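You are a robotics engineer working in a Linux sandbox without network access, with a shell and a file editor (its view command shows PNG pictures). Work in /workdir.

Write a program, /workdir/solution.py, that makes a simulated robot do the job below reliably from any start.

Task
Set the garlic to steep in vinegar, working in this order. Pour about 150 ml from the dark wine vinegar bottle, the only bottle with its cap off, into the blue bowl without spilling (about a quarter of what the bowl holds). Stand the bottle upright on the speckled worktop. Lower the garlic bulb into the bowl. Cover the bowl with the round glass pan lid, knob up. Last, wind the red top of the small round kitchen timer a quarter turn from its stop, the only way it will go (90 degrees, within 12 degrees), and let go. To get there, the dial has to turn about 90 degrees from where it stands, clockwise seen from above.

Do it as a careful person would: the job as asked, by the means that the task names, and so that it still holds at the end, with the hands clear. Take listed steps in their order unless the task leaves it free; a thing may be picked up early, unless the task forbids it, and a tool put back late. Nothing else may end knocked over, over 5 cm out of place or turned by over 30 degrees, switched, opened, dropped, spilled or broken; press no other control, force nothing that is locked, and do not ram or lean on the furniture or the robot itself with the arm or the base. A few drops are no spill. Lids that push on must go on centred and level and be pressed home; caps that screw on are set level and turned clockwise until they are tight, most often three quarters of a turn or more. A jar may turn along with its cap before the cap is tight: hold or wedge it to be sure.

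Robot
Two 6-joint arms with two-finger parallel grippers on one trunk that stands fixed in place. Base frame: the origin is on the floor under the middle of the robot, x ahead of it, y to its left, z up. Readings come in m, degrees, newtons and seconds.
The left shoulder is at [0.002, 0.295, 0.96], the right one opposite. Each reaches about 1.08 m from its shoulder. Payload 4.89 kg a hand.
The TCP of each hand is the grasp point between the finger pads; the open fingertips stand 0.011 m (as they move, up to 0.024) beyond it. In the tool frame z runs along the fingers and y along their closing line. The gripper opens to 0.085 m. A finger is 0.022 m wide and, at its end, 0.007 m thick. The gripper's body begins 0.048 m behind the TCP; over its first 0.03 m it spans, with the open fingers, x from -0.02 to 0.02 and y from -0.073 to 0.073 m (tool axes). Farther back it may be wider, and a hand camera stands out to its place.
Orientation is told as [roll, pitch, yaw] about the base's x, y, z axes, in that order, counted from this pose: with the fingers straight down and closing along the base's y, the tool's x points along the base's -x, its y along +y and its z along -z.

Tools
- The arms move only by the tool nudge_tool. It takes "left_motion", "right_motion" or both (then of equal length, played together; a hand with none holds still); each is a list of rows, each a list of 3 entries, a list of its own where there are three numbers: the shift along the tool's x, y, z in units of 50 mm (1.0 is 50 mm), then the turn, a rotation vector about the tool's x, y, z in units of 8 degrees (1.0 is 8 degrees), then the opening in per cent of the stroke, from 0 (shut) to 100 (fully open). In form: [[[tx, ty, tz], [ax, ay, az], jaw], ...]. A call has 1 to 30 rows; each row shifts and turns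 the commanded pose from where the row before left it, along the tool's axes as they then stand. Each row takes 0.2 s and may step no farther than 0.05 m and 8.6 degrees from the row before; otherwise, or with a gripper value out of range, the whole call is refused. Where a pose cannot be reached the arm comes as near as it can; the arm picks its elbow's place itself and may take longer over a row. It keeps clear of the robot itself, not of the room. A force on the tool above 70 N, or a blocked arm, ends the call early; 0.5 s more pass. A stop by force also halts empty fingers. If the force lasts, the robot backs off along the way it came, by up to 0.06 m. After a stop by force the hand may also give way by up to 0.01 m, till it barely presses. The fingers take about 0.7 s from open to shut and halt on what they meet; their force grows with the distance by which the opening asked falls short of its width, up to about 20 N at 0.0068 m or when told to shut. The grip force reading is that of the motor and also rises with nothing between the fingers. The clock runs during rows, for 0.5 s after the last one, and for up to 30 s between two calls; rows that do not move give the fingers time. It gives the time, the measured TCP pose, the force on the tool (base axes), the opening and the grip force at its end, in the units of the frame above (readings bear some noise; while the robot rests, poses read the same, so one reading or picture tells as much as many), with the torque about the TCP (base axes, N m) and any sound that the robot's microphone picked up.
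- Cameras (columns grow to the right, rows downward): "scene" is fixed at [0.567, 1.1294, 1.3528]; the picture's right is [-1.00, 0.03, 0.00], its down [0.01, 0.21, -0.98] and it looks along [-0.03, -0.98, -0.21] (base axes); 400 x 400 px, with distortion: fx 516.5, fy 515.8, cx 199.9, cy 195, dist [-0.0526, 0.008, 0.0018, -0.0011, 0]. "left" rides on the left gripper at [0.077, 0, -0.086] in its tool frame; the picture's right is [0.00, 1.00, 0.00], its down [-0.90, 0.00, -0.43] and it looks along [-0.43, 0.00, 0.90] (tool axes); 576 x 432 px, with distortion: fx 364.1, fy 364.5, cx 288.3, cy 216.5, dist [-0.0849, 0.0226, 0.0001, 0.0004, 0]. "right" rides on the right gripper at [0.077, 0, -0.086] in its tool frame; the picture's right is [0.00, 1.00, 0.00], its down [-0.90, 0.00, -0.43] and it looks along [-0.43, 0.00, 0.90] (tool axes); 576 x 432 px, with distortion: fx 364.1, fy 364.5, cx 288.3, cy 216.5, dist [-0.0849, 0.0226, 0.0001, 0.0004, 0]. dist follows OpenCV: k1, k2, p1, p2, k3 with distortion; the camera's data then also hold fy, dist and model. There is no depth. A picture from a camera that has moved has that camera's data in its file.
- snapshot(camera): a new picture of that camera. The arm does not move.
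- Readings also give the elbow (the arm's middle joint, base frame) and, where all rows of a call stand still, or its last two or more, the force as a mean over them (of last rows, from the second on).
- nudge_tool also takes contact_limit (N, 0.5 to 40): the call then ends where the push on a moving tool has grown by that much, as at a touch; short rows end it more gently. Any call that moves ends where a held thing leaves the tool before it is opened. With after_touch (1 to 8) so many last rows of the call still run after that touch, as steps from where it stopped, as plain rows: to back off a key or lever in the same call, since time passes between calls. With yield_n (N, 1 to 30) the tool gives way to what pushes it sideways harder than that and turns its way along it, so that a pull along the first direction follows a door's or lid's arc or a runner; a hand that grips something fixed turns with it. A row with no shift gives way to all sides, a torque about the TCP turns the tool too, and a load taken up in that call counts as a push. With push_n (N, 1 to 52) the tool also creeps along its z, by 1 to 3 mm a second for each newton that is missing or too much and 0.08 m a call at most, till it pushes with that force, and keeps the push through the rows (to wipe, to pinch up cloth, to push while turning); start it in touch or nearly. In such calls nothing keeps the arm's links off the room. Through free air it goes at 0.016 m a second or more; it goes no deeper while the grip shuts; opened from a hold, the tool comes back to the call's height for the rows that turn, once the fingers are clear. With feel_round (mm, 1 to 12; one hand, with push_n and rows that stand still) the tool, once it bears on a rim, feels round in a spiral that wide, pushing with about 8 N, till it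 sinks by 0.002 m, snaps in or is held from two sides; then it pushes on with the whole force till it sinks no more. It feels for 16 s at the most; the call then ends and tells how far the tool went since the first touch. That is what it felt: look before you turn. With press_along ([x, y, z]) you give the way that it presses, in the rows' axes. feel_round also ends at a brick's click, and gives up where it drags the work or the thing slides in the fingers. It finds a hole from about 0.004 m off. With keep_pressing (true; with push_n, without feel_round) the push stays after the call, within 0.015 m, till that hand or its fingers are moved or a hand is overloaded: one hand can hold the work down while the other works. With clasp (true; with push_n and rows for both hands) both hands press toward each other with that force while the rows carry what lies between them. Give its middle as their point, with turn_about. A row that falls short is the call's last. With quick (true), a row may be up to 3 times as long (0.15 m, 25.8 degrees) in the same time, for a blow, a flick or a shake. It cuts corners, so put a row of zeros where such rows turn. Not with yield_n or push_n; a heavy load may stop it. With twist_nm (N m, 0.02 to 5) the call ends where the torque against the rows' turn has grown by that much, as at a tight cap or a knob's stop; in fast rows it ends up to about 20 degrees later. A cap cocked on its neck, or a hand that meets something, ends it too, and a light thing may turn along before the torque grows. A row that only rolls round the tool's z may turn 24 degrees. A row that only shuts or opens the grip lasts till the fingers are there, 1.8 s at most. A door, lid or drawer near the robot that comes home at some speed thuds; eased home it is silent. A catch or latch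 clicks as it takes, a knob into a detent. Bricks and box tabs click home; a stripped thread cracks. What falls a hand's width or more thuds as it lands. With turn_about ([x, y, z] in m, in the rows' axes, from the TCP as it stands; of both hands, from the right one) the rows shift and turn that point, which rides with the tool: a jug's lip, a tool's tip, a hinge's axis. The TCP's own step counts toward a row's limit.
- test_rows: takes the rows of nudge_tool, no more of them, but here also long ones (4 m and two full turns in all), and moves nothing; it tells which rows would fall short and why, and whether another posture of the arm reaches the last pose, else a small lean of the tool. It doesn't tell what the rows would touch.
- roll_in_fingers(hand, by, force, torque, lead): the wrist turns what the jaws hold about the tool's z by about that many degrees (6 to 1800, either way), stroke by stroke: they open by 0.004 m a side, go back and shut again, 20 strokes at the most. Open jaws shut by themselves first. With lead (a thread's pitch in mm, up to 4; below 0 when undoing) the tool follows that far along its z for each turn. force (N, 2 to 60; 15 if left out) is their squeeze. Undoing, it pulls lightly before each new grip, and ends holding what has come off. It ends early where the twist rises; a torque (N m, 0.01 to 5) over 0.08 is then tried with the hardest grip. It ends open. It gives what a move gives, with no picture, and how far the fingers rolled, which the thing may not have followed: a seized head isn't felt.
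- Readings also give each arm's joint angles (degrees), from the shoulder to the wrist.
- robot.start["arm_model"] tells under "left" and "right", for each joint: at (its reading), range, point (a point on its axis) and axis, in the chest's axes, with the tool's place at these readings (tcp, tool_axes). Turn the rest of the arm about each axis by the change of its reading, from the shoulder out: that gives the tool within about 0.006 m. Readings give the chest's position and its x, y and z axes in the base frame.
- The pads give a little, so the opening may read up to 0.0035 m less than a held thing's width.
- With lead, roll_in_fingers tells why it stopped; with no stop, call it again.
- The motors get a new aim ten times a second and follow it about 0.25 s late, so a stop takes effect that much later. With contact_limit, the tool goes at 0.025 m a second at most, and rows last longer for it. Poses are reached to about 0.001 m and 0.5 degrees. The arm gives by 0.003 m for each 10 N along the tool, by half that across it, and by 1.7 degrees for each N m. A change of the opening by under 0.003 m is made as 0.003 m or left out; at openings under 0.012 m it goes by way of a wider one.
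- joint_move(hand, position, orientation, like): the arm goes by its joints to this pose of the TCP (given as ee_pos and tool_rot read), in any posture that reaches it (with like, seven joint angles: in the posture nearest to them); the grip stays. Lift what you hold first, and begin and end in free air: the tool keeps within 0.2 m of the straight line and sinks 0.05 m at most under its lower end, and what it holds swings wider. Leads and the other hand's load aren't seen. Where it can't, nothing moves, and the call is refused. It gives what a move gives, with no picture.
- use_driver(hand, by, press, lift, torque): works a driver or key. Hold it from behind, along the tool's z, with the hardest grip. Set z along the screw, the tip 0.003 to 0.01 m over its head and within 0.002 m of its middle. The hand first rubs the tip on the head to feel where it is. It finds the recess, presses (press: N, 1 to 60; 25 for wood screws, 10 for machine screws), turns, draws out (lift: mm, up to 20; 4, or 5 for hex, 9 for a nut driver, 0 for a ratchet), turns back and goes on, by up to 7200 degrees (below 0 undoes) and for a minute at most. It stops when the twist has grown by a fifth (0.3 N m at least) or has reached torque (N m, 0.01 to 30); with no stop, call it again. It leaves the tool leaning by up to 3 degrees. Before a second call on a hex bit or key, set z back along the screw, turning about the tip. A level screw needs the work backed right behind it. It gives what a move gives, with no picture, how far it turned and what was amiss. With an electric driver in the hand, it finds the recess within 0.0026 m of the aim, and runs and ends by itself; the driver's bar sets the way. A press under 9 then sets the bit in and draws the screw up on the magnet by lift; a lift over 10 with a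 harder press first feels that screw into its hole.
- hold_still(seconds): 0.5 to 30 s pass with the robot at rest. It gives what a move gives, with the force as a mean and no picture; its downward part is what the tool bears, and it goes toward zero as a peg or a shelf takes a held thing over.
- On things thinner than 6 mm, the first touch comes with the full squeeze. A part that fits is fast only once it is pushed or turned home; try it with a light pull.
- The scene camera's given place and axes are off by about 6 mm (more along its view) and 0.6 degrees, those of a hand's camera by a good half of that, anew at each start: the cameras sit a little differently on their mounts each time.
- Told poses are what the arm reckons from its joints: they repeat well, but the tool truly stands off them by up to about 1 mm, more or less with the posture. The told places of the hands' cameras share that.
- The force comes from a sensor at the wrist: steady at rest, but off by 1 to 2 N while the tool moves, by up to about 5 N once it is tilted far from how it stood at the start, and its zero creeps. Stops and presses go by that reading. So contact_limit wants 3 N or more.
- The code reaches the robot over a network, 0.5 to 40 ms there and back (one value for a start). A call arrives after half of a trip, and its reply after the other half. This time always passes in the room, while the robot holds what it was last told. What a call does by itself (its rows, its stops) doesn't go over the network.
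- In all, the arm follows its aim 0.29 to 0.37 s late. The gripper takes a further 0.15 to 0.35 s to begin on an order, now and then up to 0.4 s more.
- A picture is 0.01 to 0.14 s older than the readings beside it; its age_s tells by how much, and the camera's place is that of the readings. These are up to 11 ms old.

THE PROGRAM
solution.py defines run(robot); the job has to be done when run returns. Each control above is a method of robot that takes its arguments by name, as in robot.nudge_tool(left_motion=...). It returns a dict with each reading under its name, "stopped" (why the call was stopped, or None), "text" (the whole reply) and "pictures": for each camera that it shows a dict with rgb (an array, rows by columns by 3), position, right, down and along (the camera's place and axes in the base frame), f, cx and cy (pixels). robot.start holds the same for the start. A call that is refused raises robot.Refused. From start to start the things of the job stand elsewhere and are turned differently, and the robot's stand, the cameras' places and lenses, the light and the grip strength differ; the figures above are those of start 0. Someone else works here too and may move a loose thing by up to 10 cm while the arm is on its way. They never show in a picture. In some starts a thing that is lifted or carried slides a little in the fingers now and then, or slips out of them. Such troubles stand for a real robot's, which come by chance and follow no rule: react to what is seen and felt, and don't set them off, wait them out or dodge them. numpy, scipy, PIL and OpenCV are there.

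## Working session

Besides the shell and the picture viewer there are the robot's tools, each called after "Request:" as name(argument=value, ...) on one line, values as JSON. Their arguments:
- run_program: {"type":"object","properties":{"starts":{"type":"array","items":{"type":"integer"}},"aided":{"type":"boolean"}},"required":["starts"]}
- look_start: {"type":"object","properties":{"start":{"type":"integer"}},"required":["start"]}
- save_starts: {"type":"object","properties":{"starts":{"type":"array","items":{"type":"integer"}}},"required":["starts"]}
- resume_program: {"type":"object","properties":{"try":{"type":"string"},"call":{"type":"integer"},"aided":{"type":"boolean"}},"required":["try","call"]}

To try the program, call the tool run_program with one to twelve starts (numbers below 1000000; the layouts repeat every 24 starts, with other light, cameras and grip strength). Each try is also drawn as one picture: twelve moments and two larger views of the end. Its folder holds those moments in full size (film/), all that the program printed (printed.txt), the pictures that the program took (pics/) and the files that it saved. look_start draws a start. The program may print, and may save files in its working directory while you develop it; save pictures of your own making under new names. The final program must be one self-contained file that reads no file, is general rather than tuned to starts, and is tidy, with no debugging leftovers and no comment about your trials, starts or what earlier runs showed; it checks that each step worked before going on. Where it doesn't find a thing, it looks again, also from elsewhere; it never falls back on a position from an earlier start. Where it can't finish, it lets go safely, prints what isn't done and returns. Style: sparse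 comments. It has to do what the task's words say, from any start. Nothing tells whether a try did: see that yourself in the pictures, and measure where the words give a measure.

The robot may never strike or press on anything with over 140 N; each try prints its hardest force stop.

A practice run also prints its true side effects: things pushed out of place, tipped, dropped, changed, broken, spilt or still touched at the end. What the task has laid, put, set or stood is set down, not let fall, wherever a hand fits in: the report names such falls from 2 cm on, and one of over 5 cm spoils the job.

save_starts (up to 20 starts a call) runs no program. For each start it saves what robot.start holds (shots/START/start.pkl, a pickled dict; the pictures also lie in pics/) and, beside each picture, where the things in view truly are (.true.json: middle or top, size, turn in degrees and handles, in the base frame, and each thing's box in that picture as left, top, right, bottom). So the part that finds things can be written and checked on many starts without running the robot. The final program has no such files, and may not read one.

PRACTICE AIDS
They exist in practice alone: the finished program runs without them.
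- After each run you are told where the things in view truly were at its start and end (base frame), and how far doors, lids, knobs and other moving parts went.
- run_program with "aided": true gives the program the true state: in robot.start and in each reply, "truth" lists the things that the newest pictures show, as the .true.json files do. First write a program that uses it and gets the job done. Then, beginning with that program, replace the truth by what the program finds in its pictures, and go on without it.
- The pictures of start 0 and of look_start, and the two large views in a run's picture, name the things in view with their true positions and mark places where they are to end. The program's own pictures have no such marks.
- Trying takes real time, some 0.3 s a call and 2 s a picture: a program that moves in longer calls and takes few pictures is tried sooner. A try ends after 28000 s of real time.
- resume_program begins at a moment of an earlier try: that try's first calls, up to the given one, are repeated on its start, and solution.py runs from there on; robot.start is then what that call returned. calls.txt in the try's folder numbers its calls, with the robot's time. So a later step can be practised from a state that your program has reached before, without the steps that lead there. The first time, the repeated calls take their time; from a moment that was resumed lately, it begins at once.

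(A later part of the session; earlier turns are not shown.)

```bash
cd /workdir/dev; cat p0_head.py p3_room.py p5_plan.py
```

```text
"""Pour vinegar into the bowl, add the garlic, cover the bowl and wind the timer."""
import collections
import functools
import itertools

import cv2
import numpy as np
from scipy import ndimage
from scipy.optimize import least_squares
from scipy.spatial.transform import Rotation, Slerp

UP = np.array([0., 0., 1.])

# The part of the room that is mapped: its corner and its size in 1 mm cells.
MAP_CORNER = np.array([.28, -.72])
MAP_CELLS = (800, 1000)


class Trouble(Exception):
    """The job cannot go on."""


class Setback(Trouble):
    """A step went wrong and may be tried again."""


# Geometry

def turn(vector):
    return Rotation.from_rotvec(vector).as_matrix()


def turn_between(a, b):
    """Rotation vector, in the axes of a, that takes a to b."""
    return Rotation.from_matrix(np.swapaxes(a, -1, -2) @ b).as_rotvec()


def aim(heading, dip, roll=180):
    """Tool axes that point to a compass heading and dip below level; at roll 0 the camera is on top."""
    angles = np.stack(np.broadcast_arrays(heading, 90 + np.asarray(dip), np.asarray(roll) + 180), -1)
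    return Rotation.from_euler('ZYZ', angles, degrees=True).as_matrix()


def bearing(degrees):
    angle = np.radians(degrees)
    return np.stack([np.cos(angle), np.sin(angle), np.zeros_like(angle)], -1)


def at(xy, z):
    xy = np.asarray(xy, float)[..., :2]
    return np.concatenate([xy, np.broadcast_to(z, xy.shape[:-1])[..., None]], -1)


def apart(a, b):
    """Level distance."""
    return np.linalg.norm((a - b)[..., :2], axis=-1)


def choices(*values):
    """All combinations of these values, one array for each."""
    return [grid.ravel() for grid in np.meshgrid(*values, indexing='ij')]


def patch(centre, reach, step):
    """Points of a level grid within reach of a centre."""
    line = np.arange(-(reach // step), reach // step + 1) * step
    grid = at(np.stack(choices(line, line), -1), 0.)
    return centre + grid[np.linalg.norm(grid, axis=1) <= reach]


def ring(feet, radius, height, count=48):
    return feet[..., None, :] + radius * bearing(np.arange(count) * 360 / count) + height * UP


def ramp(value, low, high):
    return np.clip((value - low) / (high - low), 0, 1)


def map_points(step=1):
    cells = np.mgrid[:MAP_CELLS[0]:step, :MAP_CELLS[1]:step]
    return np.moveaxis(cells, 0, -1) / 1000 + MAP_CORNER


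def blur(image, sigma):
    return cv2.GaussianBlur(image, (0, 0), sigma)


def disc(radius):
    return cv2.getStructuringElement(cv2.MORPH_ELLIPSE, (2 * radius + 1,) * 2)


# The room

ROOMY = .02


class Room:
    """The space over the worktop that the cameras have seen to be free."""

    CELL, LAYER, LAYERS = 3, .012, 32
    # The wall cupboards and the side of the cooker hood hang this far over the worktop and back from its edge.
    HEADROOM, CUPBOARD_SETBACK, HOOD_SETBACK = .645, .24, .08

    def __init__(self, views, top, things):
        self.top = top
        shown = bare_cells(views, top)
        self.bare = shown.sum(0) > 2
        rows, columns = np.nonzero(cv2.morphologyEx(self.bare.astype(np.uint8), cv2.MORPH_OPEN, disc(12)))
        front, left = int(np.percentile(rows, .3)), int(np.percentile(columns, 99.7))
        self.front, self.left = MAP_CORNER + np.array([front, left]) / 1000
        seen = cv2.morphologyEx(shown.max(0), cv2.MORPH_OPEN, disc(3)).astype(bool)
        self.right_wall = MAP_CORNER[1] + np.percentile(np.nonzero(seen)[1], .3) / 1000
        self.worktop = np.zeros(MAP_CELLS, bool)
        self.worktop[front:, :left] = True
        solid = self.worktop & ~seen
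        solid[:front + 12] = solid[:, left - 12:] = False
        for thing in things:
            covered = apart(map_points(), thing.foot[:2]) < max(thing.radii) + .005
            self.bare |= covered
            solid &= ~covered
        self.bare &= self.worktop
        layers = []
        for height in np.arange(self.LAYERS) * self.LAYER:
            for view, mask in zip(views, shown):
                solid &= ~self.seen_through(view, mask, height)
            layer = cv2.morphologyEx(solid.astype(np.uint8), cv2.MORPH_OPEN, disc(4 + int(6 * ramp(height, .03, .1))))
            layer = cv2.dilate(cv2.morphologyEx(layer, cv2.MORPH_CLOSE, disc(5)), disc(3))
            layers.append(layer[::self.CELL, ::self.CELL].copy())
        solid = np.array(layers[:1] + layers[:-1]) > 0
        self.distance = self.distance_to(solid) - self.distance_to(~solid)

    def distance_to(self, layers):
        """By row, column and layer, the distance to the nearest cell that is set in these layers."""
        cells = [cv2.distanceTransform(np.uint8(~layer), cv2.DIST_L2, cv2.DIST_MASK_PRECISE) for layer in layers]
        level = np.minimum(np.array(cells) * self.CELL / 1000, 1) ** 2
        heights = self.LAYER * np.arange(self.LAYERS, dtype=np.float32)[:, None, None]
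        return np.sqrt(np.dstack([(level + (heights - height) ** 2).min(0) for height in heights]))

    def seen_through(self, view, mask, height):
        """The cells at this height behind which the view shows bare worktop."""
        eye = view.position[2] - self.top
        if height > eye - .03:
            return np.zeros(MAP_CELLS, bool)
        scale = eye / (eye - height)
        row, column = (view.position[:2] - MAP_CORNER) * 1000 * (1 - scale)
        spread = np.array([[scale, 0, column], [0, scale, row]])
        return cv2.warpAffine(mask, spread, MAP_CELLS[::-1], flags=cv2.INTER_NEAREST | cv2.WARP_INVERSE_MAP) > 0

    def bare_places(self, radius):
        """Places where a round foot stands wholly on bare worktop."""
        foot = disc(int(radius * 1000) + 6).astype(np.float32)
        bare = cv2.filter2D(self.bare.astype(np.float32), -1, foot / foot.sum()) > .85
        within = cv2.erode(self.worktop.astype(np.uint8), foot.astype(np.uint8)) > 0
        within &= np.roll(within, 30, 0)
        return at(map_points(12)[(bare & within)[::12, ::12]], self.top)

    def gap(self, points):
        """The distance of points from all but the things of the job."""
        index = (points - at(MAP_CORNER, self.top)) / (self.CELL / 1000, self.CELL / 1000, self.LAYER)
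        gap = ndimage.map_coordinates(self.distance, np.moveaxis(index, -1, 0), order=1, mode='nearest')
        height = points[..., 2] - self.top
        behind = points[..., 0] - self.front
        hood = np.maximum(self.HOOD_SETBACK - behind, abs(points[..., 1] - self.left) - .04)
        overhead = np.maximum(self.HEADROOM - height, np.minimum(self.CUPBOARD_SETBACK - behind, hood))
        clutter = np.maximum(gap, height - self.LAYER * self.LAYERS)
        return np.minimum.reduce([clutter, height + ROOMY, overhead, points[..., 1] - self.right_wall])


# Planning

Reaches = collections.namedtuple('Reaches', 'positions axes ways joints gaps')
Reach = collections.namedtuple('Reach', 'position axes way joints gap')
GARLIC_OPENING, LID_OPENING, TIMER_OPENING = .064, .062, .076
PAD_DEPTH = .012
BOTTLE_GRIP_DIP, BOTTLE_GRIP_HEIGHT = 20, .096


def shortfall(gap):
    return (np.maximum(ROOMY - gap, 0) / ROOMY) ** 2


def best_reach(reaches, dislike=0.):
    best = np.argmin(shortfall(reaches.gaps) + dislike)
    if reaches.gaps[best] < -ROOMY:
        raise Setback('there is no room for the hand')
    return Reach(*(values[best] for values in reaches))


class Planner:
    """Chooses poses and paths that keep clear of the room, the things and the other arm."""

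    def __init__(self, room, things, arms):
        self.room, self.things, self.arms = room, things, arms
        self.failed = []

    def gaps(self, arm, joints, shape, ignore=()):
        """The least clearance at each set of joint angles."""
        centres, radii = arm.spheres(joints.reshape(-1, 6), shape)
        gap = self.room.gap(centres)
        for thing in self.things:
            if thing not in ignore and not (arm.held and arm.held.thing is thing):
                gap = np.minimum(gap, thing.gap(centres))
        gap = (gap - radii).min(1)
        other, = (each for each in self.arms if each is not arm)
        (others,), other_radii = other.spheres(other.joints[None], np.array([[0, 0, -.06, .08], [0, 0, -.2, .05]]))
        for centre, radius in zip(others, other_radii):
            gap = np.minimum(gap, (np.linalg.norm(centres - centre, axis=-1) - radii).min(1) - radius)
        return gap.reshape(joints.shape[:-1])

    def sweeps(self, arm, positions, axes, shape, like, ignore=()):
        """Joint angles along short paths (path, pose, ...) and each path's least clearance."""
        joints, able = arm.solve(positions.reshape(-1, 3), axes.reshape(-1, 3, 3), like)
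        joints = joints.reshape(len(positions), -1, 6)
        able = able.reshape(len(positions), -1).all(1) & (abs(np.diff(joints, axis=1)) < 60).all((1, 2))
        gaps = np.full(len(positions), -1.)
        if able.any():
            gaps[able] = self.gaps(arm, joints[able], shape, ignore).min(1)
        return joints, gaps

    def reaches(self, arm, positions, axes, ways, shape, like, ignore=()):
        """Straight moves that end at these poses; a way leads from the pose back to where its move begins."""
        ways = np.broadcast_to(ways, positions.shape)
        line = positions[:, None] + ways[:, None] * np.array([1, .7, .45, .25, .1, 0])[:, None]
        joints, gaps = self.sweeps(arm, line, np.repeat(axes[:, None], 6, 1), shape, like, ignore)
        for reach in self.failed:
            alike = np.linalg.norm(turn_between(axes, reach.axes), axis=1) < .3
            gaps -= .015 * (alike & (np.linalg.norm(positions - reach.position, axis=1) < .02))
        return Reaches(positions, axes, ways, joints, gaps)

    def route(self, arm, goal):
        """Poses that lead to these joint angles by a short way with room to spare."""
        start = arm.solve(arm.position[None], arm.axes[None], arm.joints)[0][0]
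        stages = start + np.outer([0, 0, .5, 1, 1], goal - start)
        places, axes = arm.forward(stages)[:2]
        detours = np.vstack([np.zeros(3), ring(np.zeros(3), .05, 0, 8), ring(np.zeros(3), .11, 0, 8)])
        heights, detour = choices(self.room.top + np.array([0, .15, .2, .25, .29, .33]), range(len(detours)))
        corners = np.tile(places, (len(heights), 1, 1))
        corners[:, 2] = (places[0] + places[4]) / 2 + detours[detour]
        corners[:, 1:4, 2] = np.maximum(corners[:, 1:4, 2], heights[:, None])
        joints, able = arm.solve(corners.reshape(-1, 3), np.tile(axes, (len(heights), 1, 1)),
                                 np.tile(stages, (len(heights), 1)))
        joints, able = joints.reshape(-1, 5, 6), able.reshape(-1, 5)[:, 1:4].all(1)
        joints = np.concatenate([[start + np.outer(np.linspace(0, 1, 5), goal - start)],
                                 joints[able & (abs(joints - stages) < 90).all((1, 2))]])
        marks = np.r_[np.linspace(0, 1, 5)[:-1], np.linspace(1, 3, 27)[:-1], np.linspace(3, 4, 5)]
        weights = np.array([np.interp(marks, range(5), unit) for unit in np.eye(5)]).T
        paths = weights @ joints
        tool = arm.forward(paths.reshape(-1, 6))[0].reshape(len(paths), -1, 3)
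        steps = np.linalg.norm(np.diff(tool, axis=1), axis=2)
        gaps = self.gaps(arm, paths, arm.shape())
        travel = steps + abs(np.diff(paths[..., 5], axis=1)) / 600
        cost = (travel * 25 * shortfall(gaps[:, 1:] - .008) + steps).sum(1)
        best = cost.argmin()
        DBG('route', arm.side, len(paths), 'gap', gaps[best].min().round(4), 'ends', gaps[best][[0, -1]].round(4), 'len', steps[best].sum().round(2), 'zmax', tool[best, :, 2].max().round(3))
        if gaps[best].min() < min(gaps[best, 0], gaps[best, -1], 0) - .02:
            raise Setback(f'there is no free way for the {arm.side} hand')
        return arm.forward(paths[best, 1:])[:2]

    def vantage(self, arm, thing, views):
        """Joint angles from which the camera has a new view of a thing; the hand keeps its tilt."""
        target = thing.foot + .4 * thing.heights[-1] * UP
        yaw, distance, side = choices(np.radians(np.arange(-60, 61, 15)), (.27, .32, .37, .42), (-.06, 0, .06))
        axes = turn(np.outer(yaw, UP)) @ arm.axes
        eyes = target - distance[:, None] * (axes @ CAMERA_SIGHT) + side[:, None] * axes[..., 1] - .03 * axes[..., 0]
        positions = eyes - axes @ CAMERA_PLACE
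        joints, gaps = self.sweeps(arm, positions[:, None], axes[:, None], arm.shape(), arm.joints)
        sight = eyes[:, None] + (target + .01 * UP - eyes)[:, None] * np.linspace(0, 1, 20)[:, None]
        cost = 4 * shortfall(gaps - .01) + 3 * (self.room.gap(sight) < 0).mean(1) + distance + .1 * abs(yaw)
        cost += abs(joints[:, 0, 5] - arm.joints[5]) > 120
        for view in views:
            cost += ramp(np.linalg.norm(eyes - view.position, axis=1), .14, 0)
        if gaps[cost.argmin()] < 0:
            raise Setback('there is no place to look from')
        return joints[cost.argmin(), 0]

    def bottle_grips(self, arm, bottle):
        heading = np.arange(-70., 11, 5)
        axes = aim(heading, BOTTLE_GRIP_DIP, 0)
        positions = bottle.foot + BOTTLE_GRIP_HEIGHT * UP - .002 * bearing(heading)
        reaches = self.reaches(arm, positions, axes, -.11 * axes[..., 2], hand_shape(STROKE), FLIPPED_WRIST, [bottle])
        return best_reach(reaches, abs(heading + 25) / 400)

    def pour_poses(self, arm, bowl, heading, lift, aside, tilts):
        """Tool poses that tip the held bottle to the right of the heading, with its lip over the bowl."""
        tilts = np.asarray(tilts, float)
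        ahead, spout = bearing(heading), bearing(heading - 90)
        upright = arm.held.axes.T
        upright = turn(UP * (np.radians(heading) - np.arctan2(upright[1, 2], upright[0, 2]))) @ upright
        tipping = turn(np.outer(np.radians(tilts), ahead))
        axes = tipping @ upright
        lips = axes @ arm.held.foot + tipping @ (arm.held.thing.heights[-1] * UP + .012 * spout)
        shape = arm.shape()
        lowest = (axes[:, 2] @ shape[:, :3].T - shape[:, 3]).min(1)
        early = ramp(tilts, 50, 0)
        positions = bowl.foot + aside * ahead - np.outer(.015 + .12 * early, spout) - lips
        return at(positions, bowl.foot[2] + bowl.heights[-1] + lift + .02 * early - lowest), axes

    def pour(self, arm, bowl):
        """The poses by tilt of the best way to pour, and the joint angles at which it begins."""
        heading, lift, aside = choices(np.arange(-55., -4, 5), (-.02, -.01, 0, .01, .025, .04, .06), (0, -.012))
        tilts = np.arange(0, 101, 10)
        poses = [self.pour_poses(arm, bowl, *option, tilts) for option in zip(heading, lift, aside)]
        joints, gaps = self.sweeps(arm, *map(np.array, zip(*poses)), arm.shape(), FLIPPED_WRIST)
        best = np.argmin(shortfall(gaps) + 8 * lift + 8 * abs(aside) + abs(heading + 25) / 400)
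        DBG('pour plan', heading[best], lift[best], aside[best], 'gap', gaps[best].round(4), joints[best, [0, 8]].round(0))
        if gaps[best] < -ROOMY:
            raise Setback('there is no room to pour')
        return functools.partial(self.pour_poses, arm, bowl, heading[best], lift[best], aside[best]), joints[best, 0]

    def watch(self, arm, bowl):
        """Joint angles from which the camera looks into the bowl and, past it, at the bottle that pours."""
        heading, back, height = choices((40, 48, 56, 64), (.09, .11, .13), (.3, .32, .34))
        positions = bowl.foot - back[:, None] * bearing(heading) + np.outer(height, UP)
        joints, gaps = self.sweeps(arm, positions[:, None], aim(heading, 78)[:, None], arm.shape(), UPRIGHT_WRIST)
        best = np.argmin(shortfall(gaps - .01) + back + height + abs(heading - 56) / 300)
        DBG('watch', heading[best], back[best], height[best], gaps[best].round(4), joints[best, 0].round(0))
        return joints[best, 0]

    def garlic_reaches(self, arm, foot, dips, distance, ignore):
        heading, dip, roll = choices(np.arange(-90, 61, 10), dips, np.arange(0, 360, 10))
        axes = aim(heading, dip, roll)
        level = abs(axes[:, 2, 1]) < .2
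        axes = axes[level]
        positions = foot + .022 * UP - .009 * axes[..., 2]
        shape = hand_shape(GARLIC_OPENING)
        reaches = self.reaches(arm, positions, axes, -distance * axes[..., 2], shape, UPRIGHT_WRIST, ignore)
        return reaches, abs(dip[level] - 75) / 300 + abs(reaches.joints[:, 0, 5]) / 2000 + abs(axes[:, 2, 1]) / 2

    def garlic_grips(self, arm, garlic, ignore=()):
        return self.garlic_reaches(arm, garlic.foot, (45, 52, 60, 68, 76, 84), .12, [garlic, *ignore])

    def garlic_drops(self, arm, garlic, bowl, ignore=()):
        return self.garlic_reaches(arm, bowl.foot + .008 * UP, (70, 77, 84), .125, [garlic, bowl, *ignore])

    def lid_reaches(self, arm, lid, foot, dip, lift, ignore):
        axes = aim(np.arange(-120., 91, 10), dip)
        held = Held(lid, -axes[0].T @ (.052 * UP - .008 * axes[0, :, 2]), axes[0].T, LID_OPENING)
        ways = lift * UP if lift else -.11 * axes[..., 2]
        shape = holding_shape(held) if lift else hand_shape(LID_OPENING)
        reaches = self.reaches(arm, foot - axes @ held.foot, axes, ways, shape, UPRIGHT_WRIST, [lid, *ignore])
        return reaches, abs(reaches.joints[:, 0, 5]) / 2000

    def lid_dip(self, arm, lid, bowl, ignore=()):
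        """The steepest hand that can both take the lid and put it on the bowl."""
        def cost(dip):
            take = self.lid_reaches(arm, lid, lid.foot, dip, 0, [bowl, *ignore])[0]
            put = self.lid_reaches(arm, lid, bowl.foot + bowl.heights[-1] * UP, dip, .04, [bowl, *ignore])[0]
            return shortfall(take.gaps.max()) + shortfall(put.gaps.max()) - dip / 200
        return min((80, 72, 64), key=cost)

    def carries(self, arm, foot, like, ignore=(), leeway=0.):
        """Moves that lower the held thing, level, onto a place; the hand may point any way."""
        shifts = patch(np.zeros(3), leeway + 1e-6, .002)
        yaw, shift = choices(np.radians(np.arange(-180, 180, 10)), range(len(shifts)))
        axes = turn(np.outer(yaw, UP)) @ arm.held.axes.T
        positions = foot + shifts[shift] - axes @ arm.held.foot
        reaches = self.reaches(arm, positions, axes, .04 * UP, arm.shape(), like, ignore)
        swing = abs(reaches.joints[:, 0] - arm.joints).max(1)
        return reaches, swing / 1000 + 70 * np.linalg.norm(shifts[shift], axis=1)

    def bottle_stand(self, arm, bottle, bowl, garlic, lid, home):
        """Where to stand the bottle: on bare worktop and out of the way of the later steps."""
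        places = self.room.bare_places(max(bottle.radii))
        shell = places[:, None] + bottle.shell()
        gap = self.room.gap(shell)
        for thing in self.things:
            if thing is not bottle:
                gap = np.minimum(gap, thing.gap(shell))
        usable = (gap.min(1) > .003) & (apart(places, home) < .35)
        places, cost = places[usable], shortfall(gap.min(1)[usable]) + .3 * apart(places[usable], home)
        rim = bowl.foot + bowl.heights[-1] * UP
        dip = self.lid_dip(arm, lid, bowl, [bottle])
        later = [(*self.garlic_grips(arm, garlic), GARLIC_OPENING),
                 (*self.garlic_drops(arm, garlic, bowl), GARLIC_OPENING),
                 (*self.lid_reaches(arm, lid, lid.foot, dip, 0, []), LID_OPENING),
                 (*self.lid_reaches(arm, lid, rim, dip, .04, [bowl]), LID_OPENING)]
        for reaches, dislike, opening in later:
            good = np.argsort(shortfall(reaches.gaps) + dislike)[:120]
            centres, radii = arm.spheres(reaches.joints[good].reshape(-1, 6), hand_shape(opening))
            for index, place in enumerate(places):
                gaps = (bottle.gap(centres, place) - radii).reshape(len(good), -1).min(1)
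                cramped = shortfall(np.minimum(gaps, reaches.gaps[good])) + .3 * shortfall(gaps)
                cost[index] += 2 * (cramped + dislike[good]).min()
        passing = apart(places[:, None], np.linspace(lid.foot, rim, 12)) - max(lid.radii) - max(bottle.radii)
        cost += shortfall(passing[:, 0]) + shortfall(passing[:, -1]) + .3 * ramp(passing.min(1), ROOMY, 0)
        options = []
        for index in np.argsort(cost)[:25]:
            reaches, dislike = self.carries(arm, places[index], FLIPPED_WRIST)
            ways = -.11 * reaches.axes[..., 2]
            leaving = self.reaches(arm, reaches.positions, reaches.axes, ways, hand_shape(STROKE), FLIPPED_WRIST)
            reaches = reaches._replace(gaps=np.minimum(reaches.gaps, leaving.gaps))
            options.append((cost[index] + (shortfall(reaches.gaps) + dislike).min(), index, reaches, dislike))
        if not options:
            raise Setback('there is no bare place for the bottle')
        DBG('stand', len(places), places[min(options)[1]], 'cost', round(min(options)[0], 2), 'best before reach', cost.min().round(2))
        return best_reach(*min(options)[2:])

    def timer_grips(self, arm, timer, angle):
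        """A grip on the dial from which the hand can turn it by this angle; the hand leans where space is short."""
        heading, dip = choices(np.arange(-60., 151, 10), (90, 80, 70, 60))
        turning = np.stack([aim(heading - angle * part, dip) for part in np.linspace(0, 1, 7)], 1)
        height = .049 + .003 * np.cos(np.radians(dip))
        positions = timer.foot + height[:, None, None] * UP - PAD_DEPTH * turning[..., 2]
        shape, axes = hand_shape(TIMER_OPENING), turning[:, 0]
        reaches = self.reaches(arm, positions[:, 0], axes, -.08 * axes[..., 2], shape, UPRIGHT_WRIST, [timer])
        gaps = self.sweeps(arm, positions, turning, shape, UPRIGHT_WRIST, [timer])[1]
        DBG('timer gaps', np.minimum(reaches.gaps, gaps).reshape(-1, 4).max(0))
        return reaches._replace(gaps=np.minimum(reaches.gaps, gaps)), abs(heading - angle / 2) / 300 + (90 - dip) / 100
```

```bash
cd /workdir/dev; cat p6_job.py
```

```text
# The job

MILLILITRES, AFTERFLOW = 150, 12
ENOUGH = MILLILITRES - AFTERFLOW
STEEPEST = 105
WIND_DEGREES = 92

# Tool poses as position, heading, dip and roll.
LEFT_REST = (.48, .3, 1.28), 0, 90, 180
LEFT_REST_FLIPPED = (.55, .25, 1.26), -25, 25, 0
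RIGHT_REST = (.4, -.4, 1.29), 0, 90, 180
RIGHT_TOUR = [((.47, -.2, 1.27), 35, 90, 180), ((.46, -.27, 1.25), 10, 68, 150), ((.46, -.36, 1.27), 0, 90, 180),
              ((.44, -.46, 1.27), -10, 90, 180), ((.42, -.36, 1.26), -40, 90, 180)]
LEFT_TOUR = [((.6, .2, 1.26), -50, 90, 180), ((.52, 0, 1.26), 0, 90, 180), ((.66, .06, 1.27), -30, 70, 90),
             ((.72, .06, 1.27), -60, 55, 0), ((.6, .15, 1.27), -30, 70, 90)]
LEFT_TOUR_FLIPPED = [LEFT_REST_FLIPPED, ((.55, .03, 1.24), -12, 22, 0)]


def pose(position, *angles):
    return np.array(position), aim(*angles)


class Job:
    def __init__(self, robot):
        readings = dict(robot.start)
        self.arms = self.left, self.right = Arm(robot, readings, 'left'), Arm(robot, readings, 'right')
        self.things = Bottle(), Bowl(), Garlic(), Lid(), Timer()
        self.bottle, self.bowl, self.garlic, self.lid, self.timer = self.things
        self.plan = self.top = self.empty_bowl = None
        self.taken_from = {}
        self.poured = self.wound = 0.

    # Looking

    def tour(self, arm, stops, shift):
        views = []
        for position, *angles in stops:
            arm.go(*pose(np.add(position, shift), *angles))
            views.append(arm.look())
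        return views

    def survey(self):
        """Find the worktop, the free space and the five things."""
        views = []
        self.left.go(*pose(*LEFT_REST))
        for shift in ((0, 0, 0), (-.04, .04, .01), (-.03, -.04, .01)):
            self.set_wrist(flipped=False)
            views += self.tour(self.right, RIGHT_TOUR, shift)
            self.right.go(*pose(*RIGHT_REST))
            upright = self.tour(self.left, LEFT_TOUR, shift)
            self.left.go(*pose(*LEFT_REST))
            self.set_wrist(flipped=True)
            views += upright + self.tour(self.left, LEFT_TOUR_FLIPPED, shift)
            self.top, mounts = calibrate(views, self.top or worktop_height(*upright[:2]))
            for arm in self.arms:
                arm.mount = mounts[arm.side]
            everywhere = at(map_points(5).reshape(-1, 2), self.top)
            for thing in self.things:
                score, foot = thing.best_fit(views, self.places_for(thing, everywhere))
                DBG('survey', thing.name, round(score, 2), foot, truth=thing)
                if score > thing.sure:
                    thing.foot = foot
            for view in views:
                view.edge_images.clear()
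            missing = [thing.name for thing in self.things if thing.foot is None]
            if not missing:
                self.plan = Planner(Room(views, self.top, self.things), self.things, self.arms)
                DBG('room', self.top, 'front', self.plan.room.front, 'left', self.plan.room.left, mounts, room=self.plan.room)
                return
            self.left.go(*pose(*LEFT_REST_FLIPPED))
        raise Trouble('not found: ' + ', '.join(missing))

    def places_for(self, thing, places):
        """Those of the places that no other thing takes up."""
        for other in self.things:
            if other is not thing and other.foot is not None and abs(other.foot[2] - places[0, 2]) < .005:
                places = places[apart(places, other.foot) > min(other.radii[0], thing.radii[0])]
        return places

    def spot(self, thing, views, reach=.12):
        """Where near its last place the views show a thing, or None."""
        feet = self.places_for(thing, patch(thing.foot, reach, .004))
        if thing.foot[2] > self.top + .005:
            feet = np.vstack([feet, self.places_for(thing, patch(at(thing.foot, self.top), reach + .05, .004))])
        score, foot = thing.best_fit(views, feet)
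        home_score, home = thing.best_fit(views, patch(thing.foot, .004, .002))
        DBG('spot', thing.name, len(views), round(score, 2), foot, 'moved', (1e3 * apart(foot, thing.foot)).round(1), 'home', round(home_score, 2), truth=thing)
        if home_score > max(.6 * thing.sure, .8 * score):
            return home
        return foot if score > thing.sure else None

    def in_place(self, thing, view):
        """Where a view shows a thing, if that is about its last place; else None."""
        foot = self.spot(thing, [view])
        return foot if foot is not None and np.linalg.norm(foot - thing.foot) < .008 else None

    def search(self, arm, thing):
        """Look for a thing from several places; till it is found, the arms keep wide of it."""
        views = []
        arm.lost, thing.doubt = thing, .06
        while len(views) < 10:
            self.travel(arm, self.plan.vantage(arm, thing, views))
            views.append(arm.look())
            foot = self.spot(thing, views[-4:], min(.06 + .05 * len(views), .36)) if len(views) > 1 else None
            if foot is not None:
                arm.lost, thing.doubt, thing.foot = None, 0., foot
                return
        raise Trouble(f'the {thing.name} cannot be found')

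    def confirm(self, arm, thing):
        """Bring a thing's place up to date; gives the view if it was where it was expected."""
        view = arm.look()
        foot = self.in_place(thing, view)
        if foot is None:
            return self.search(arm, thing)
        thing.foot = foot
        return view

    def close_in(self, arm, thing, choose, short):
        """Come along a chosen reach to a distance short of its end, watching that the thing stays in place."""
        settled = False
        for _ in range(5):
            reach, before = choose(), thing.foot
            self.line_up(arm, reach)
            length = np.linalg.norm(reach.way)
            for part in np.linspace(1, short / length, int((length - short) / .03) + 2):
                self.approach(arm, reach.position + part * reach.way, reach, thing)
                if self.in_place(thing, arm.look()) is None and not settled:
                    break
            else:
                return reach
            self.back_out(arm, reach, thing)
            settled = apart(thing.foot, before) < .005
        raise Setback(f'the {thing.name} does not stay in place')

    # Moving

    def travel(self, arm, joints):
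        pace = dict(stride=.024, swing=5.) if arm.held else {}
        arm.follow(*self.plan.route(arm, joints), **pace)

    def line_up(self, arm, reach):
        try:
            self.travel(arm, reach.joints[0])
        except Setback:
            self.plan.failed.append(reach)
            raise

    def approach(self, arm, position, reach, thing):
        """Feel forward along a reach towards a thing."""
        if np.linalg.norm(arm.position - position) > .002:
            touched = arm.go(position, reach.axes, stride=.006, contact_limit=4)
            if touched and np.linalg.norm(arm.position - position) > .004:
                self.plan.failed.append(reach)
                self.back_out(arm, reach, thing)
                raise Setback(f'the hand met something on its way to the {thing.name}')

    def back_out(self, arm, reach, thing):
        arm.go(reach.position + reach.way, stride=.015)
        self.search(arm, thing)

    def rest(self, arm):
        flipped = arm.joints[4] < 0
        position, axes = pose(*(RIGHT_REST if arm is self.right else LEFT_REST_FLIPPED if flipped else LEFT_REST))
        if np.linalg.norm(arm.position - position) > .01:
            self.travel(arm, arm.solve(position[None], axes[None], FLIPPED_WRIST if flipped else UPRIGHT_WRIST)[0][0])

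    def set_wrist(self, flipped):
        """The left wrist is flipped to grip from the side and upright to grip from above."""
        if (self.left.joints[4] < 0) != flipped:
            if self.plan:
                self.rest(self.left)
            self.left.change_posture(*pose(*(LEFT_REST_FLIPPED if flipped else LEFT_REST)),
                                     FLIPPED_WRIST if flipped else UPRIGHT_WRIST)

    def grasp(self, arm, thing, choose, opening, widths, short):
        """Close the fingers on a thing; gives the reach by which they came."""
        arm.jaw = opening
        reach = self.close_in(arm, thing, choose, short)
        DBG('grasp', thing.name, 'gap', round(reach.gap, 4), 'q', reach.joints[-1].round(0), truth=thing)
        self.approach(arm, reach.position, reach, thing)
        arm.grip(0.)
        DBG('  opening', arm.reading('opening'), 'F', arm.reading('contact_force'), 'off', 1e3 * (arm.position - reach.position))
        if not widths[0] < arm.reading('opening') < widths[1]:
            arm.grip(opening)
            self.back_out(arm, reach, thing)
            raise Setback(f'the fingers missed the {thing.name}')
        return reach

    def pick_up(self, thing, choose, opening, widths, short, lift):
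        arm = self.left
        reach = self.grasp(arm, thing, choose, opening, widths, short)
        arm.held = Held(thing, arm.axes.T @ (thing.foot - arm.position), arm.axes.T, arm.reading('opening'))
        self.taken_from[thing] = thing.foot
        arm.go(arm.position + lift * UP, stride=.008)
        DBG('  lifted', arm.reading('opening'), 'F', arm.reading('contact_force'), 'M', arm.reading('moment'), truth=thing)
        return reach

    def settle(self, thing):
        """Expect a thing that has left the hand on what lies under it."""
        on_bowl = {self.garlic: self.bowl.inner_heights[0], self.lid: self.bowl.heights[-1]}.get(thing, 0)
        thing.foot = at(thing.foot, self.top + on_bowl * (apart(thing.foot, self.bowl.foot) < .07))

    def lower(self, reach, early):
        """Lower the held thing till it bears; gives by how much it did so too soon, which may be up to early."""
        arm, thing = self.left, self.left.held.thing
        if np.linalg.norm(reach.way) > .05:
            self.approach(arm, reach.position + .03 * UP, reach, self.bowl)
        touched = arm.go(reach.position - .014 * UP, reach.axes, stride=.003, contact_limit=4)
        above = arm.position[2] - reach.position[2]
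        DBG('set down', thing.name, touched, 'above', round(above, 4), 'F', arm.reading('contact_force'))
        if not touched or above > early:
            self.plan.failed.append(reach)
            arm.go(reach.position + reach.way, stride=.015)
            raise Setback(f'the {thing.name} did not come to rest where it should')
        return above

    def release(self, opening):
        arm = self.left
        self.settle(arm.held.thing)
        arm.held = None
        arm.grip(opening)
        arm.go(arm.position - .11 * arm.axes[:, 2], stride=.015)

    # The steps

    def holds(self, thing):
        return self.left.held is not None and self.left.held.thing is thing

    def take_bottle(self):
        if not self.holds(self.bottle):
            self.pick_up(self.bottle, lambda: self.plan.bottle_grips(self.left, self.bottle),
                         STROKE, widths=(.07, .082), short=.058, lift=.045)

    def watch_bowl(self):
        """Bring the right camera over the bowl; gives its view."""
        for _ in range(4):
            self.travel(self.right, self.plan.watch(self.right, self.bowl))
            view = self.confirm(self.right, self.bowl)
            if view:
                return view
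        raise Setback('the bowl does not stay in place')

    def hold_changed(self, view):
        """Measure how the bottle has turned and slid between the fingers; tells whether it has."""
        arm, held = self.left, self.left.held
        lean, slide = choices(np.arange(-24, 25), np.arange(-.008, .033, .002))
        leaning = turn(np.outer(np.radians(lean), (0, 1, 0)))
        axes = leaning @ held.axes
        feet = leaning @ held.foot - slide[:, None] * axes[..., 2]
        scores = self.bottle.pose_likeness(view, arm.position + feet @ arm.axes.T, arm.axes @ axes)
        best = scores.argmax()
        changed = scores[best] > max(.1, 1.25 * scores[(abs(lean) <= 3) & (abs(slide) < .003)].max())
        DBG('hold', lean[best], slide[best].round(3), scores[best].round(2), scores[(abs(lean) <= 3) & (abs(slide) < .003)].max().round(2), changed, truth=self.bottle)
        if changed:
            arm.held = held._replace(foot=feet[best], axes=axes[best])
        return changed

    def present_bottle(self):
        """Hold the bottle upright beside the bowl; gives the poses of the pour and a view of both."""
        for _ in range(5):
            place = self.bowl.foot
            poses, joints = self.plan.pour(self.left, self.bowl)
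            self.travel(self.left, joints)
            view = self.watch_bowl()
            if apart(self.bowl.foot, place) < .008 and not self.hold_changed(view):
                return poses, view
        raise Setback('the bowl or the bottle does not stay in place')

    def pour(self):
        if self.poured > ENOUGH:
            return
        self.watch_bowl()
        self.take_bottle()
        poses, view = self.present_bottle()
        if self.poured == 0:
            self.empty_bowl = view, self.bowl.foot
        self.bottle.dark_to = .13
        try:
            self.top_up(poses, self.dose(poses))
        finally:
            if self.left.held:
                self.tip(poses, 0)

    def tip(self, poses, tilt, swing=3.5):
        arm = self.left
        now = np.degrees(np.arccos(min((arm.axes @ arm.held.axes)[2, 2], 1)))
        arm.follow(*poses(np.linspace(now, tilt, 21)[1:]), stride=.015, swing=swing)

    def gauge(self):
        """The millilitres seen in the bowl."""
        view = self.right.look()
        score, foot = self.bowl.best_fit([view], patch(self.bowl.foot, .012, .004))
        if score < .6 * self.bowl.sure or apart(foot, self.bowl.foot) > .008:
            raise Setback('the bowl has left its place')
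        self.poured = self.bowl.contents(view, *self.empty_bowl)
        return self.poured

    def dose(self, poses):
        """Tip the bottle by the level seen in the bowl till about enough is in it; gives the last tilt."""
        arm, tilt = self.left, 60.
        times, levels = [arm.readings['time']], [self.gauge()]
        self.tip(poses, tilt)
        while tilt < STEEPEST:
            times.append(arm.readings['time'])
            levels.append(self.gauge())
            flow, level = np.polyfit(np.subtract(times[-3:], times[-1]), levels[-3:], 1)
            DBG('  tilt', round(tilt, 1), 'ml', round(levels[-1], 1), 'flow', round(flow, 1), 't', times[-1], 'fit', round(level, 1))
            if level + np.clip(flow, 0, 8) + AFTERFLOW > MILLILITRES:
                return tilt
            wanted = np.clip((MILLILITRES - level) / 5, 5, 12)
            tilt += 1.5 if levels[-1] < levels[0] + 2 else np.clip(.08 * (wanted - flow), -1, .8)
            if arm.rows(*poses([tilt])):
                raise Setback('the hand met something while pouring')
        raise Trouble('the bottle has run dry')

    def top_up(self, poses, tilt):
        """Waves blur the level: stop the stream, let them settle and add what is missing in dashes."""
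        before = None
        while tilt < STEEPEST:
            self.tip(poses, tilt - 14)
            self.left.call('hold_still', seconds=5)
            level = self.gauge()
            DBG('poured', round(level, 1), 'tilt', round(tilt, 1))
            if level > ENOUGH:
                return
            if before is not None and level < before + 8:
                tilt += .4
            before = level
            self.tip(poses, tilt, swing=1.5)
            self.left.call('hold_still', seconds=1)
        raise Trouble('the bottle has run dry')

    def stand_bottle(self):
        arm, bottle = self.left, self.bottle
        leeway = .0035
        while self.holds(bottle):
            self.present_bottle()
            self.rest(self.right)
            reach = self.plan.bottle_stand(arm, bottle, self.bowl, self.garlic, self.lid, self.taken_from[bottle])
            self.travel(arm, reach.joints[0])
            early = self.lower(reach, .025)
            if early < leeway:
                self.release(STROKE)
            else:
                # The bottle has shifted in the fingers and may lean: have another look at it.
                arm.held = arm.held._replace(foot=arm.held.foot - early * arm.held.axes[:, 2])
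                arm.go(reach.position + reach.way, stride=.015)
                leeway *= 2
        self.confirm(arm, bottle)

    def add_garlic(self):
        arm, garlic, bowl = self.left, self.garlic, self.bowl
        self.set_wrist(flipped=False)
        if not self.holds(garlic) and apart(garlic.foot, bowl.foot) > .05:
            reach = self.pick_up(garlic, lambda: best_reach(*self.plan.garlic_grips(arm, garlic)),
                                 GARLIC_OPENING, widths=(.036, .061), short=.05, lift=.012)
            arm.go(reach.position + .7 * reach.way + .006 * UP, stride=.015)
        if self.holds(garlic):
            reach = self.close_in(arm, bowl, lambda: best_reach(*self.plan.garlic_drops(arm, garlic, bowl)), .07)
            self.lower(reach, .022)
            self.release(arm.held.width + .014)
        self.confirm(arm, garlic)
        if apart(garlic.foot, bowl.foot) > .05:
            raise Setback('the garlic is not in the bowl')

    def cover_bowl(self):
        arm, lid, bowl = self.left, self.lid, self.bowl

        def grips():
            dip = self.plan.lid_dip(arm, lid, bowl)
            return best_reach(*self.plan.lid_reaches(arm, lid, lid.foot, dip, 0, [bowl]))

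        def covers():
            rim = bowl.foot + bowl.heights[-1] * UP
            return best_reach(*self.plan.carries(arm, rim, UPRIGHT_WRIST, [bowl, self.garlic], leeway=.004))

        def covered():
            return np.linalg.norm(lid.foot - bowl.foot - bowl.heights[-1] * UP) < .01

        if not self.holds(lid) and not covered():
            self.pick_up(lid, grips, LID_OPENING, widths=(.03, .047), short=.03, lift=.032)
        if self.holds(lid):
            self.lower(self.close_in(arm, bowl, covers, .02), .02)
            self.release(LID_OPENING)
        self.confirm(arm, lid)
        self.confirm(arm, bowl)
        if not covered():
            raise Setback('the lid does not sit on the bowl')

    def wind_timer(self):
        """Wind the dial, in two strokes where there is no room for one."""
        self.rest(self.left)
        for _ in range(5):
            angle = WIND_DEGREES - self.wound
            if abs(angle) < 6:
                return
            cramped = angle > 50 and self.plan.timer_grips(self.right, self.timer, angle)[0].gaps.max() < .008
            self.turn_dial(angle / 2 if cramped else angle)
        raise Setback('the dial does not follow the hand')

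    def turn_dial(self, angle):
        arm, timer = self.right, self.timer
        reach = self.grasp(arm, timer, lambda: best_reach(*self.plan.timer_grips(arm, timer, angle)),
                           TIMER_OPENING, widths=(.055, .067), short=.025)
        gripped, start = arm.look(), arm.axes
        steps = np.r_[np.zeros(7), np.linspace(0, -angle, int(abs(angle) / 5) + 2), -angle]
        axes = turn(np.outer(np.radians(steps), UP)) @ start
        pads = arm.position + PAD_DEPTH * start[:, 2]
        arm.rows(pads - PAD_DEPTH * axes[..., 2], axes, push_n=9, press_along=(-start[2]).tolist())
        turned = -np.degrees(start @ turn_between(start, arm.axes))[2]
        slip = timer.slip(gripped, arm.look())
        DBG('wound', arm.readings['stopped'], turned, slip, 'F', arm.reading('contact_force'), 'M', arm.reading('moment'), truth=timer)
        self.wound += turned - slip
        arm.grip(TIMER_OPENING)
        arm.go(reach.position + reach.way, stride=.015)

    def clear_hands(self):
        for arm in self.arms:
            self.rest(arm)

    def put_back(self):
        """Let go of the held thing where it stands or, if it hangs, where it was taken from."""
        arm, thing = self.left, self.left.held.thing
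        if not arm.go(arm.position - .008 * UP, stride=.003, contact_limit=4):
            like = FLIPPED_WRIST if arm.joints[4] < 0 else UPRIGHT_WRIST
            reach = best_reach(*self.plan.carries(arm, self.taken_from[thing] + .05 * UP, like))
            self.travel(arm, reach.joints[0])
            arm.go(reach.position - .065 * UP, reach.axes, stride=.003, contact_limit=4)
        self.release(GARLIC_OPENING if thing is self.garlic else STROKE)

    def recover(self):
        """After a setback a doubtful hold is given up, and what is lost is looked for."""
        hand = self.left
        if hand.held:
            hand.grip(0.)
            if hand.held.loose:
                self.put_back()
        elif hand.lost and hand.jaw == 0:
            self.settle(hand.lost)
            hand.go(hand.position - .08 * hand.axes[:, 2], stride=.015)
            hand.grip(GARLIC_OPENING)
        for arm in self.arms:
            if arm.lost:
                self.search(arm, arm.lost)

    def attempt(self, step):
        for failures in itertools.count():
            try:
                if failures:
                    self.recover()
                return step()
            except Setback as setback:
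                print(f'{step.__name__}: {setback}')
                if failures == 6:
                    raise

    def let_go(self):
        if self.left.held:
            self.put_back()
        if self.plan:
            self.clear_hands()


def run(robot):
    job = Job(robot)
    steps = [('find the things', job.survey), ('pour the vinegar', job.pour), ('stand the bottle', job.stand_bottle),
             ('lower the garlic into the bowl', job.add_garlic), ('cover the bowl', job.cover_bowl),
             ('wind the timer', job.wind_timer), ('clear the hands', job.clear_hands)]
    for index, (_, step) in enumerate(steps):
        try:
            job.attempt(step)
        except Trouble as trouble:
            print(f'Stopped: {trouble}. Not done: ' + ', '.join(name for name, _ in steps[index:]))
            try:
                job.let_go()
            except Trouble as further:
                print(f'Could not clear the hands: {further}')
            return
    print(f'Done: about {job.poured:.0f} ml poured, timer wound by {job.wound:.0f} degrees')
```

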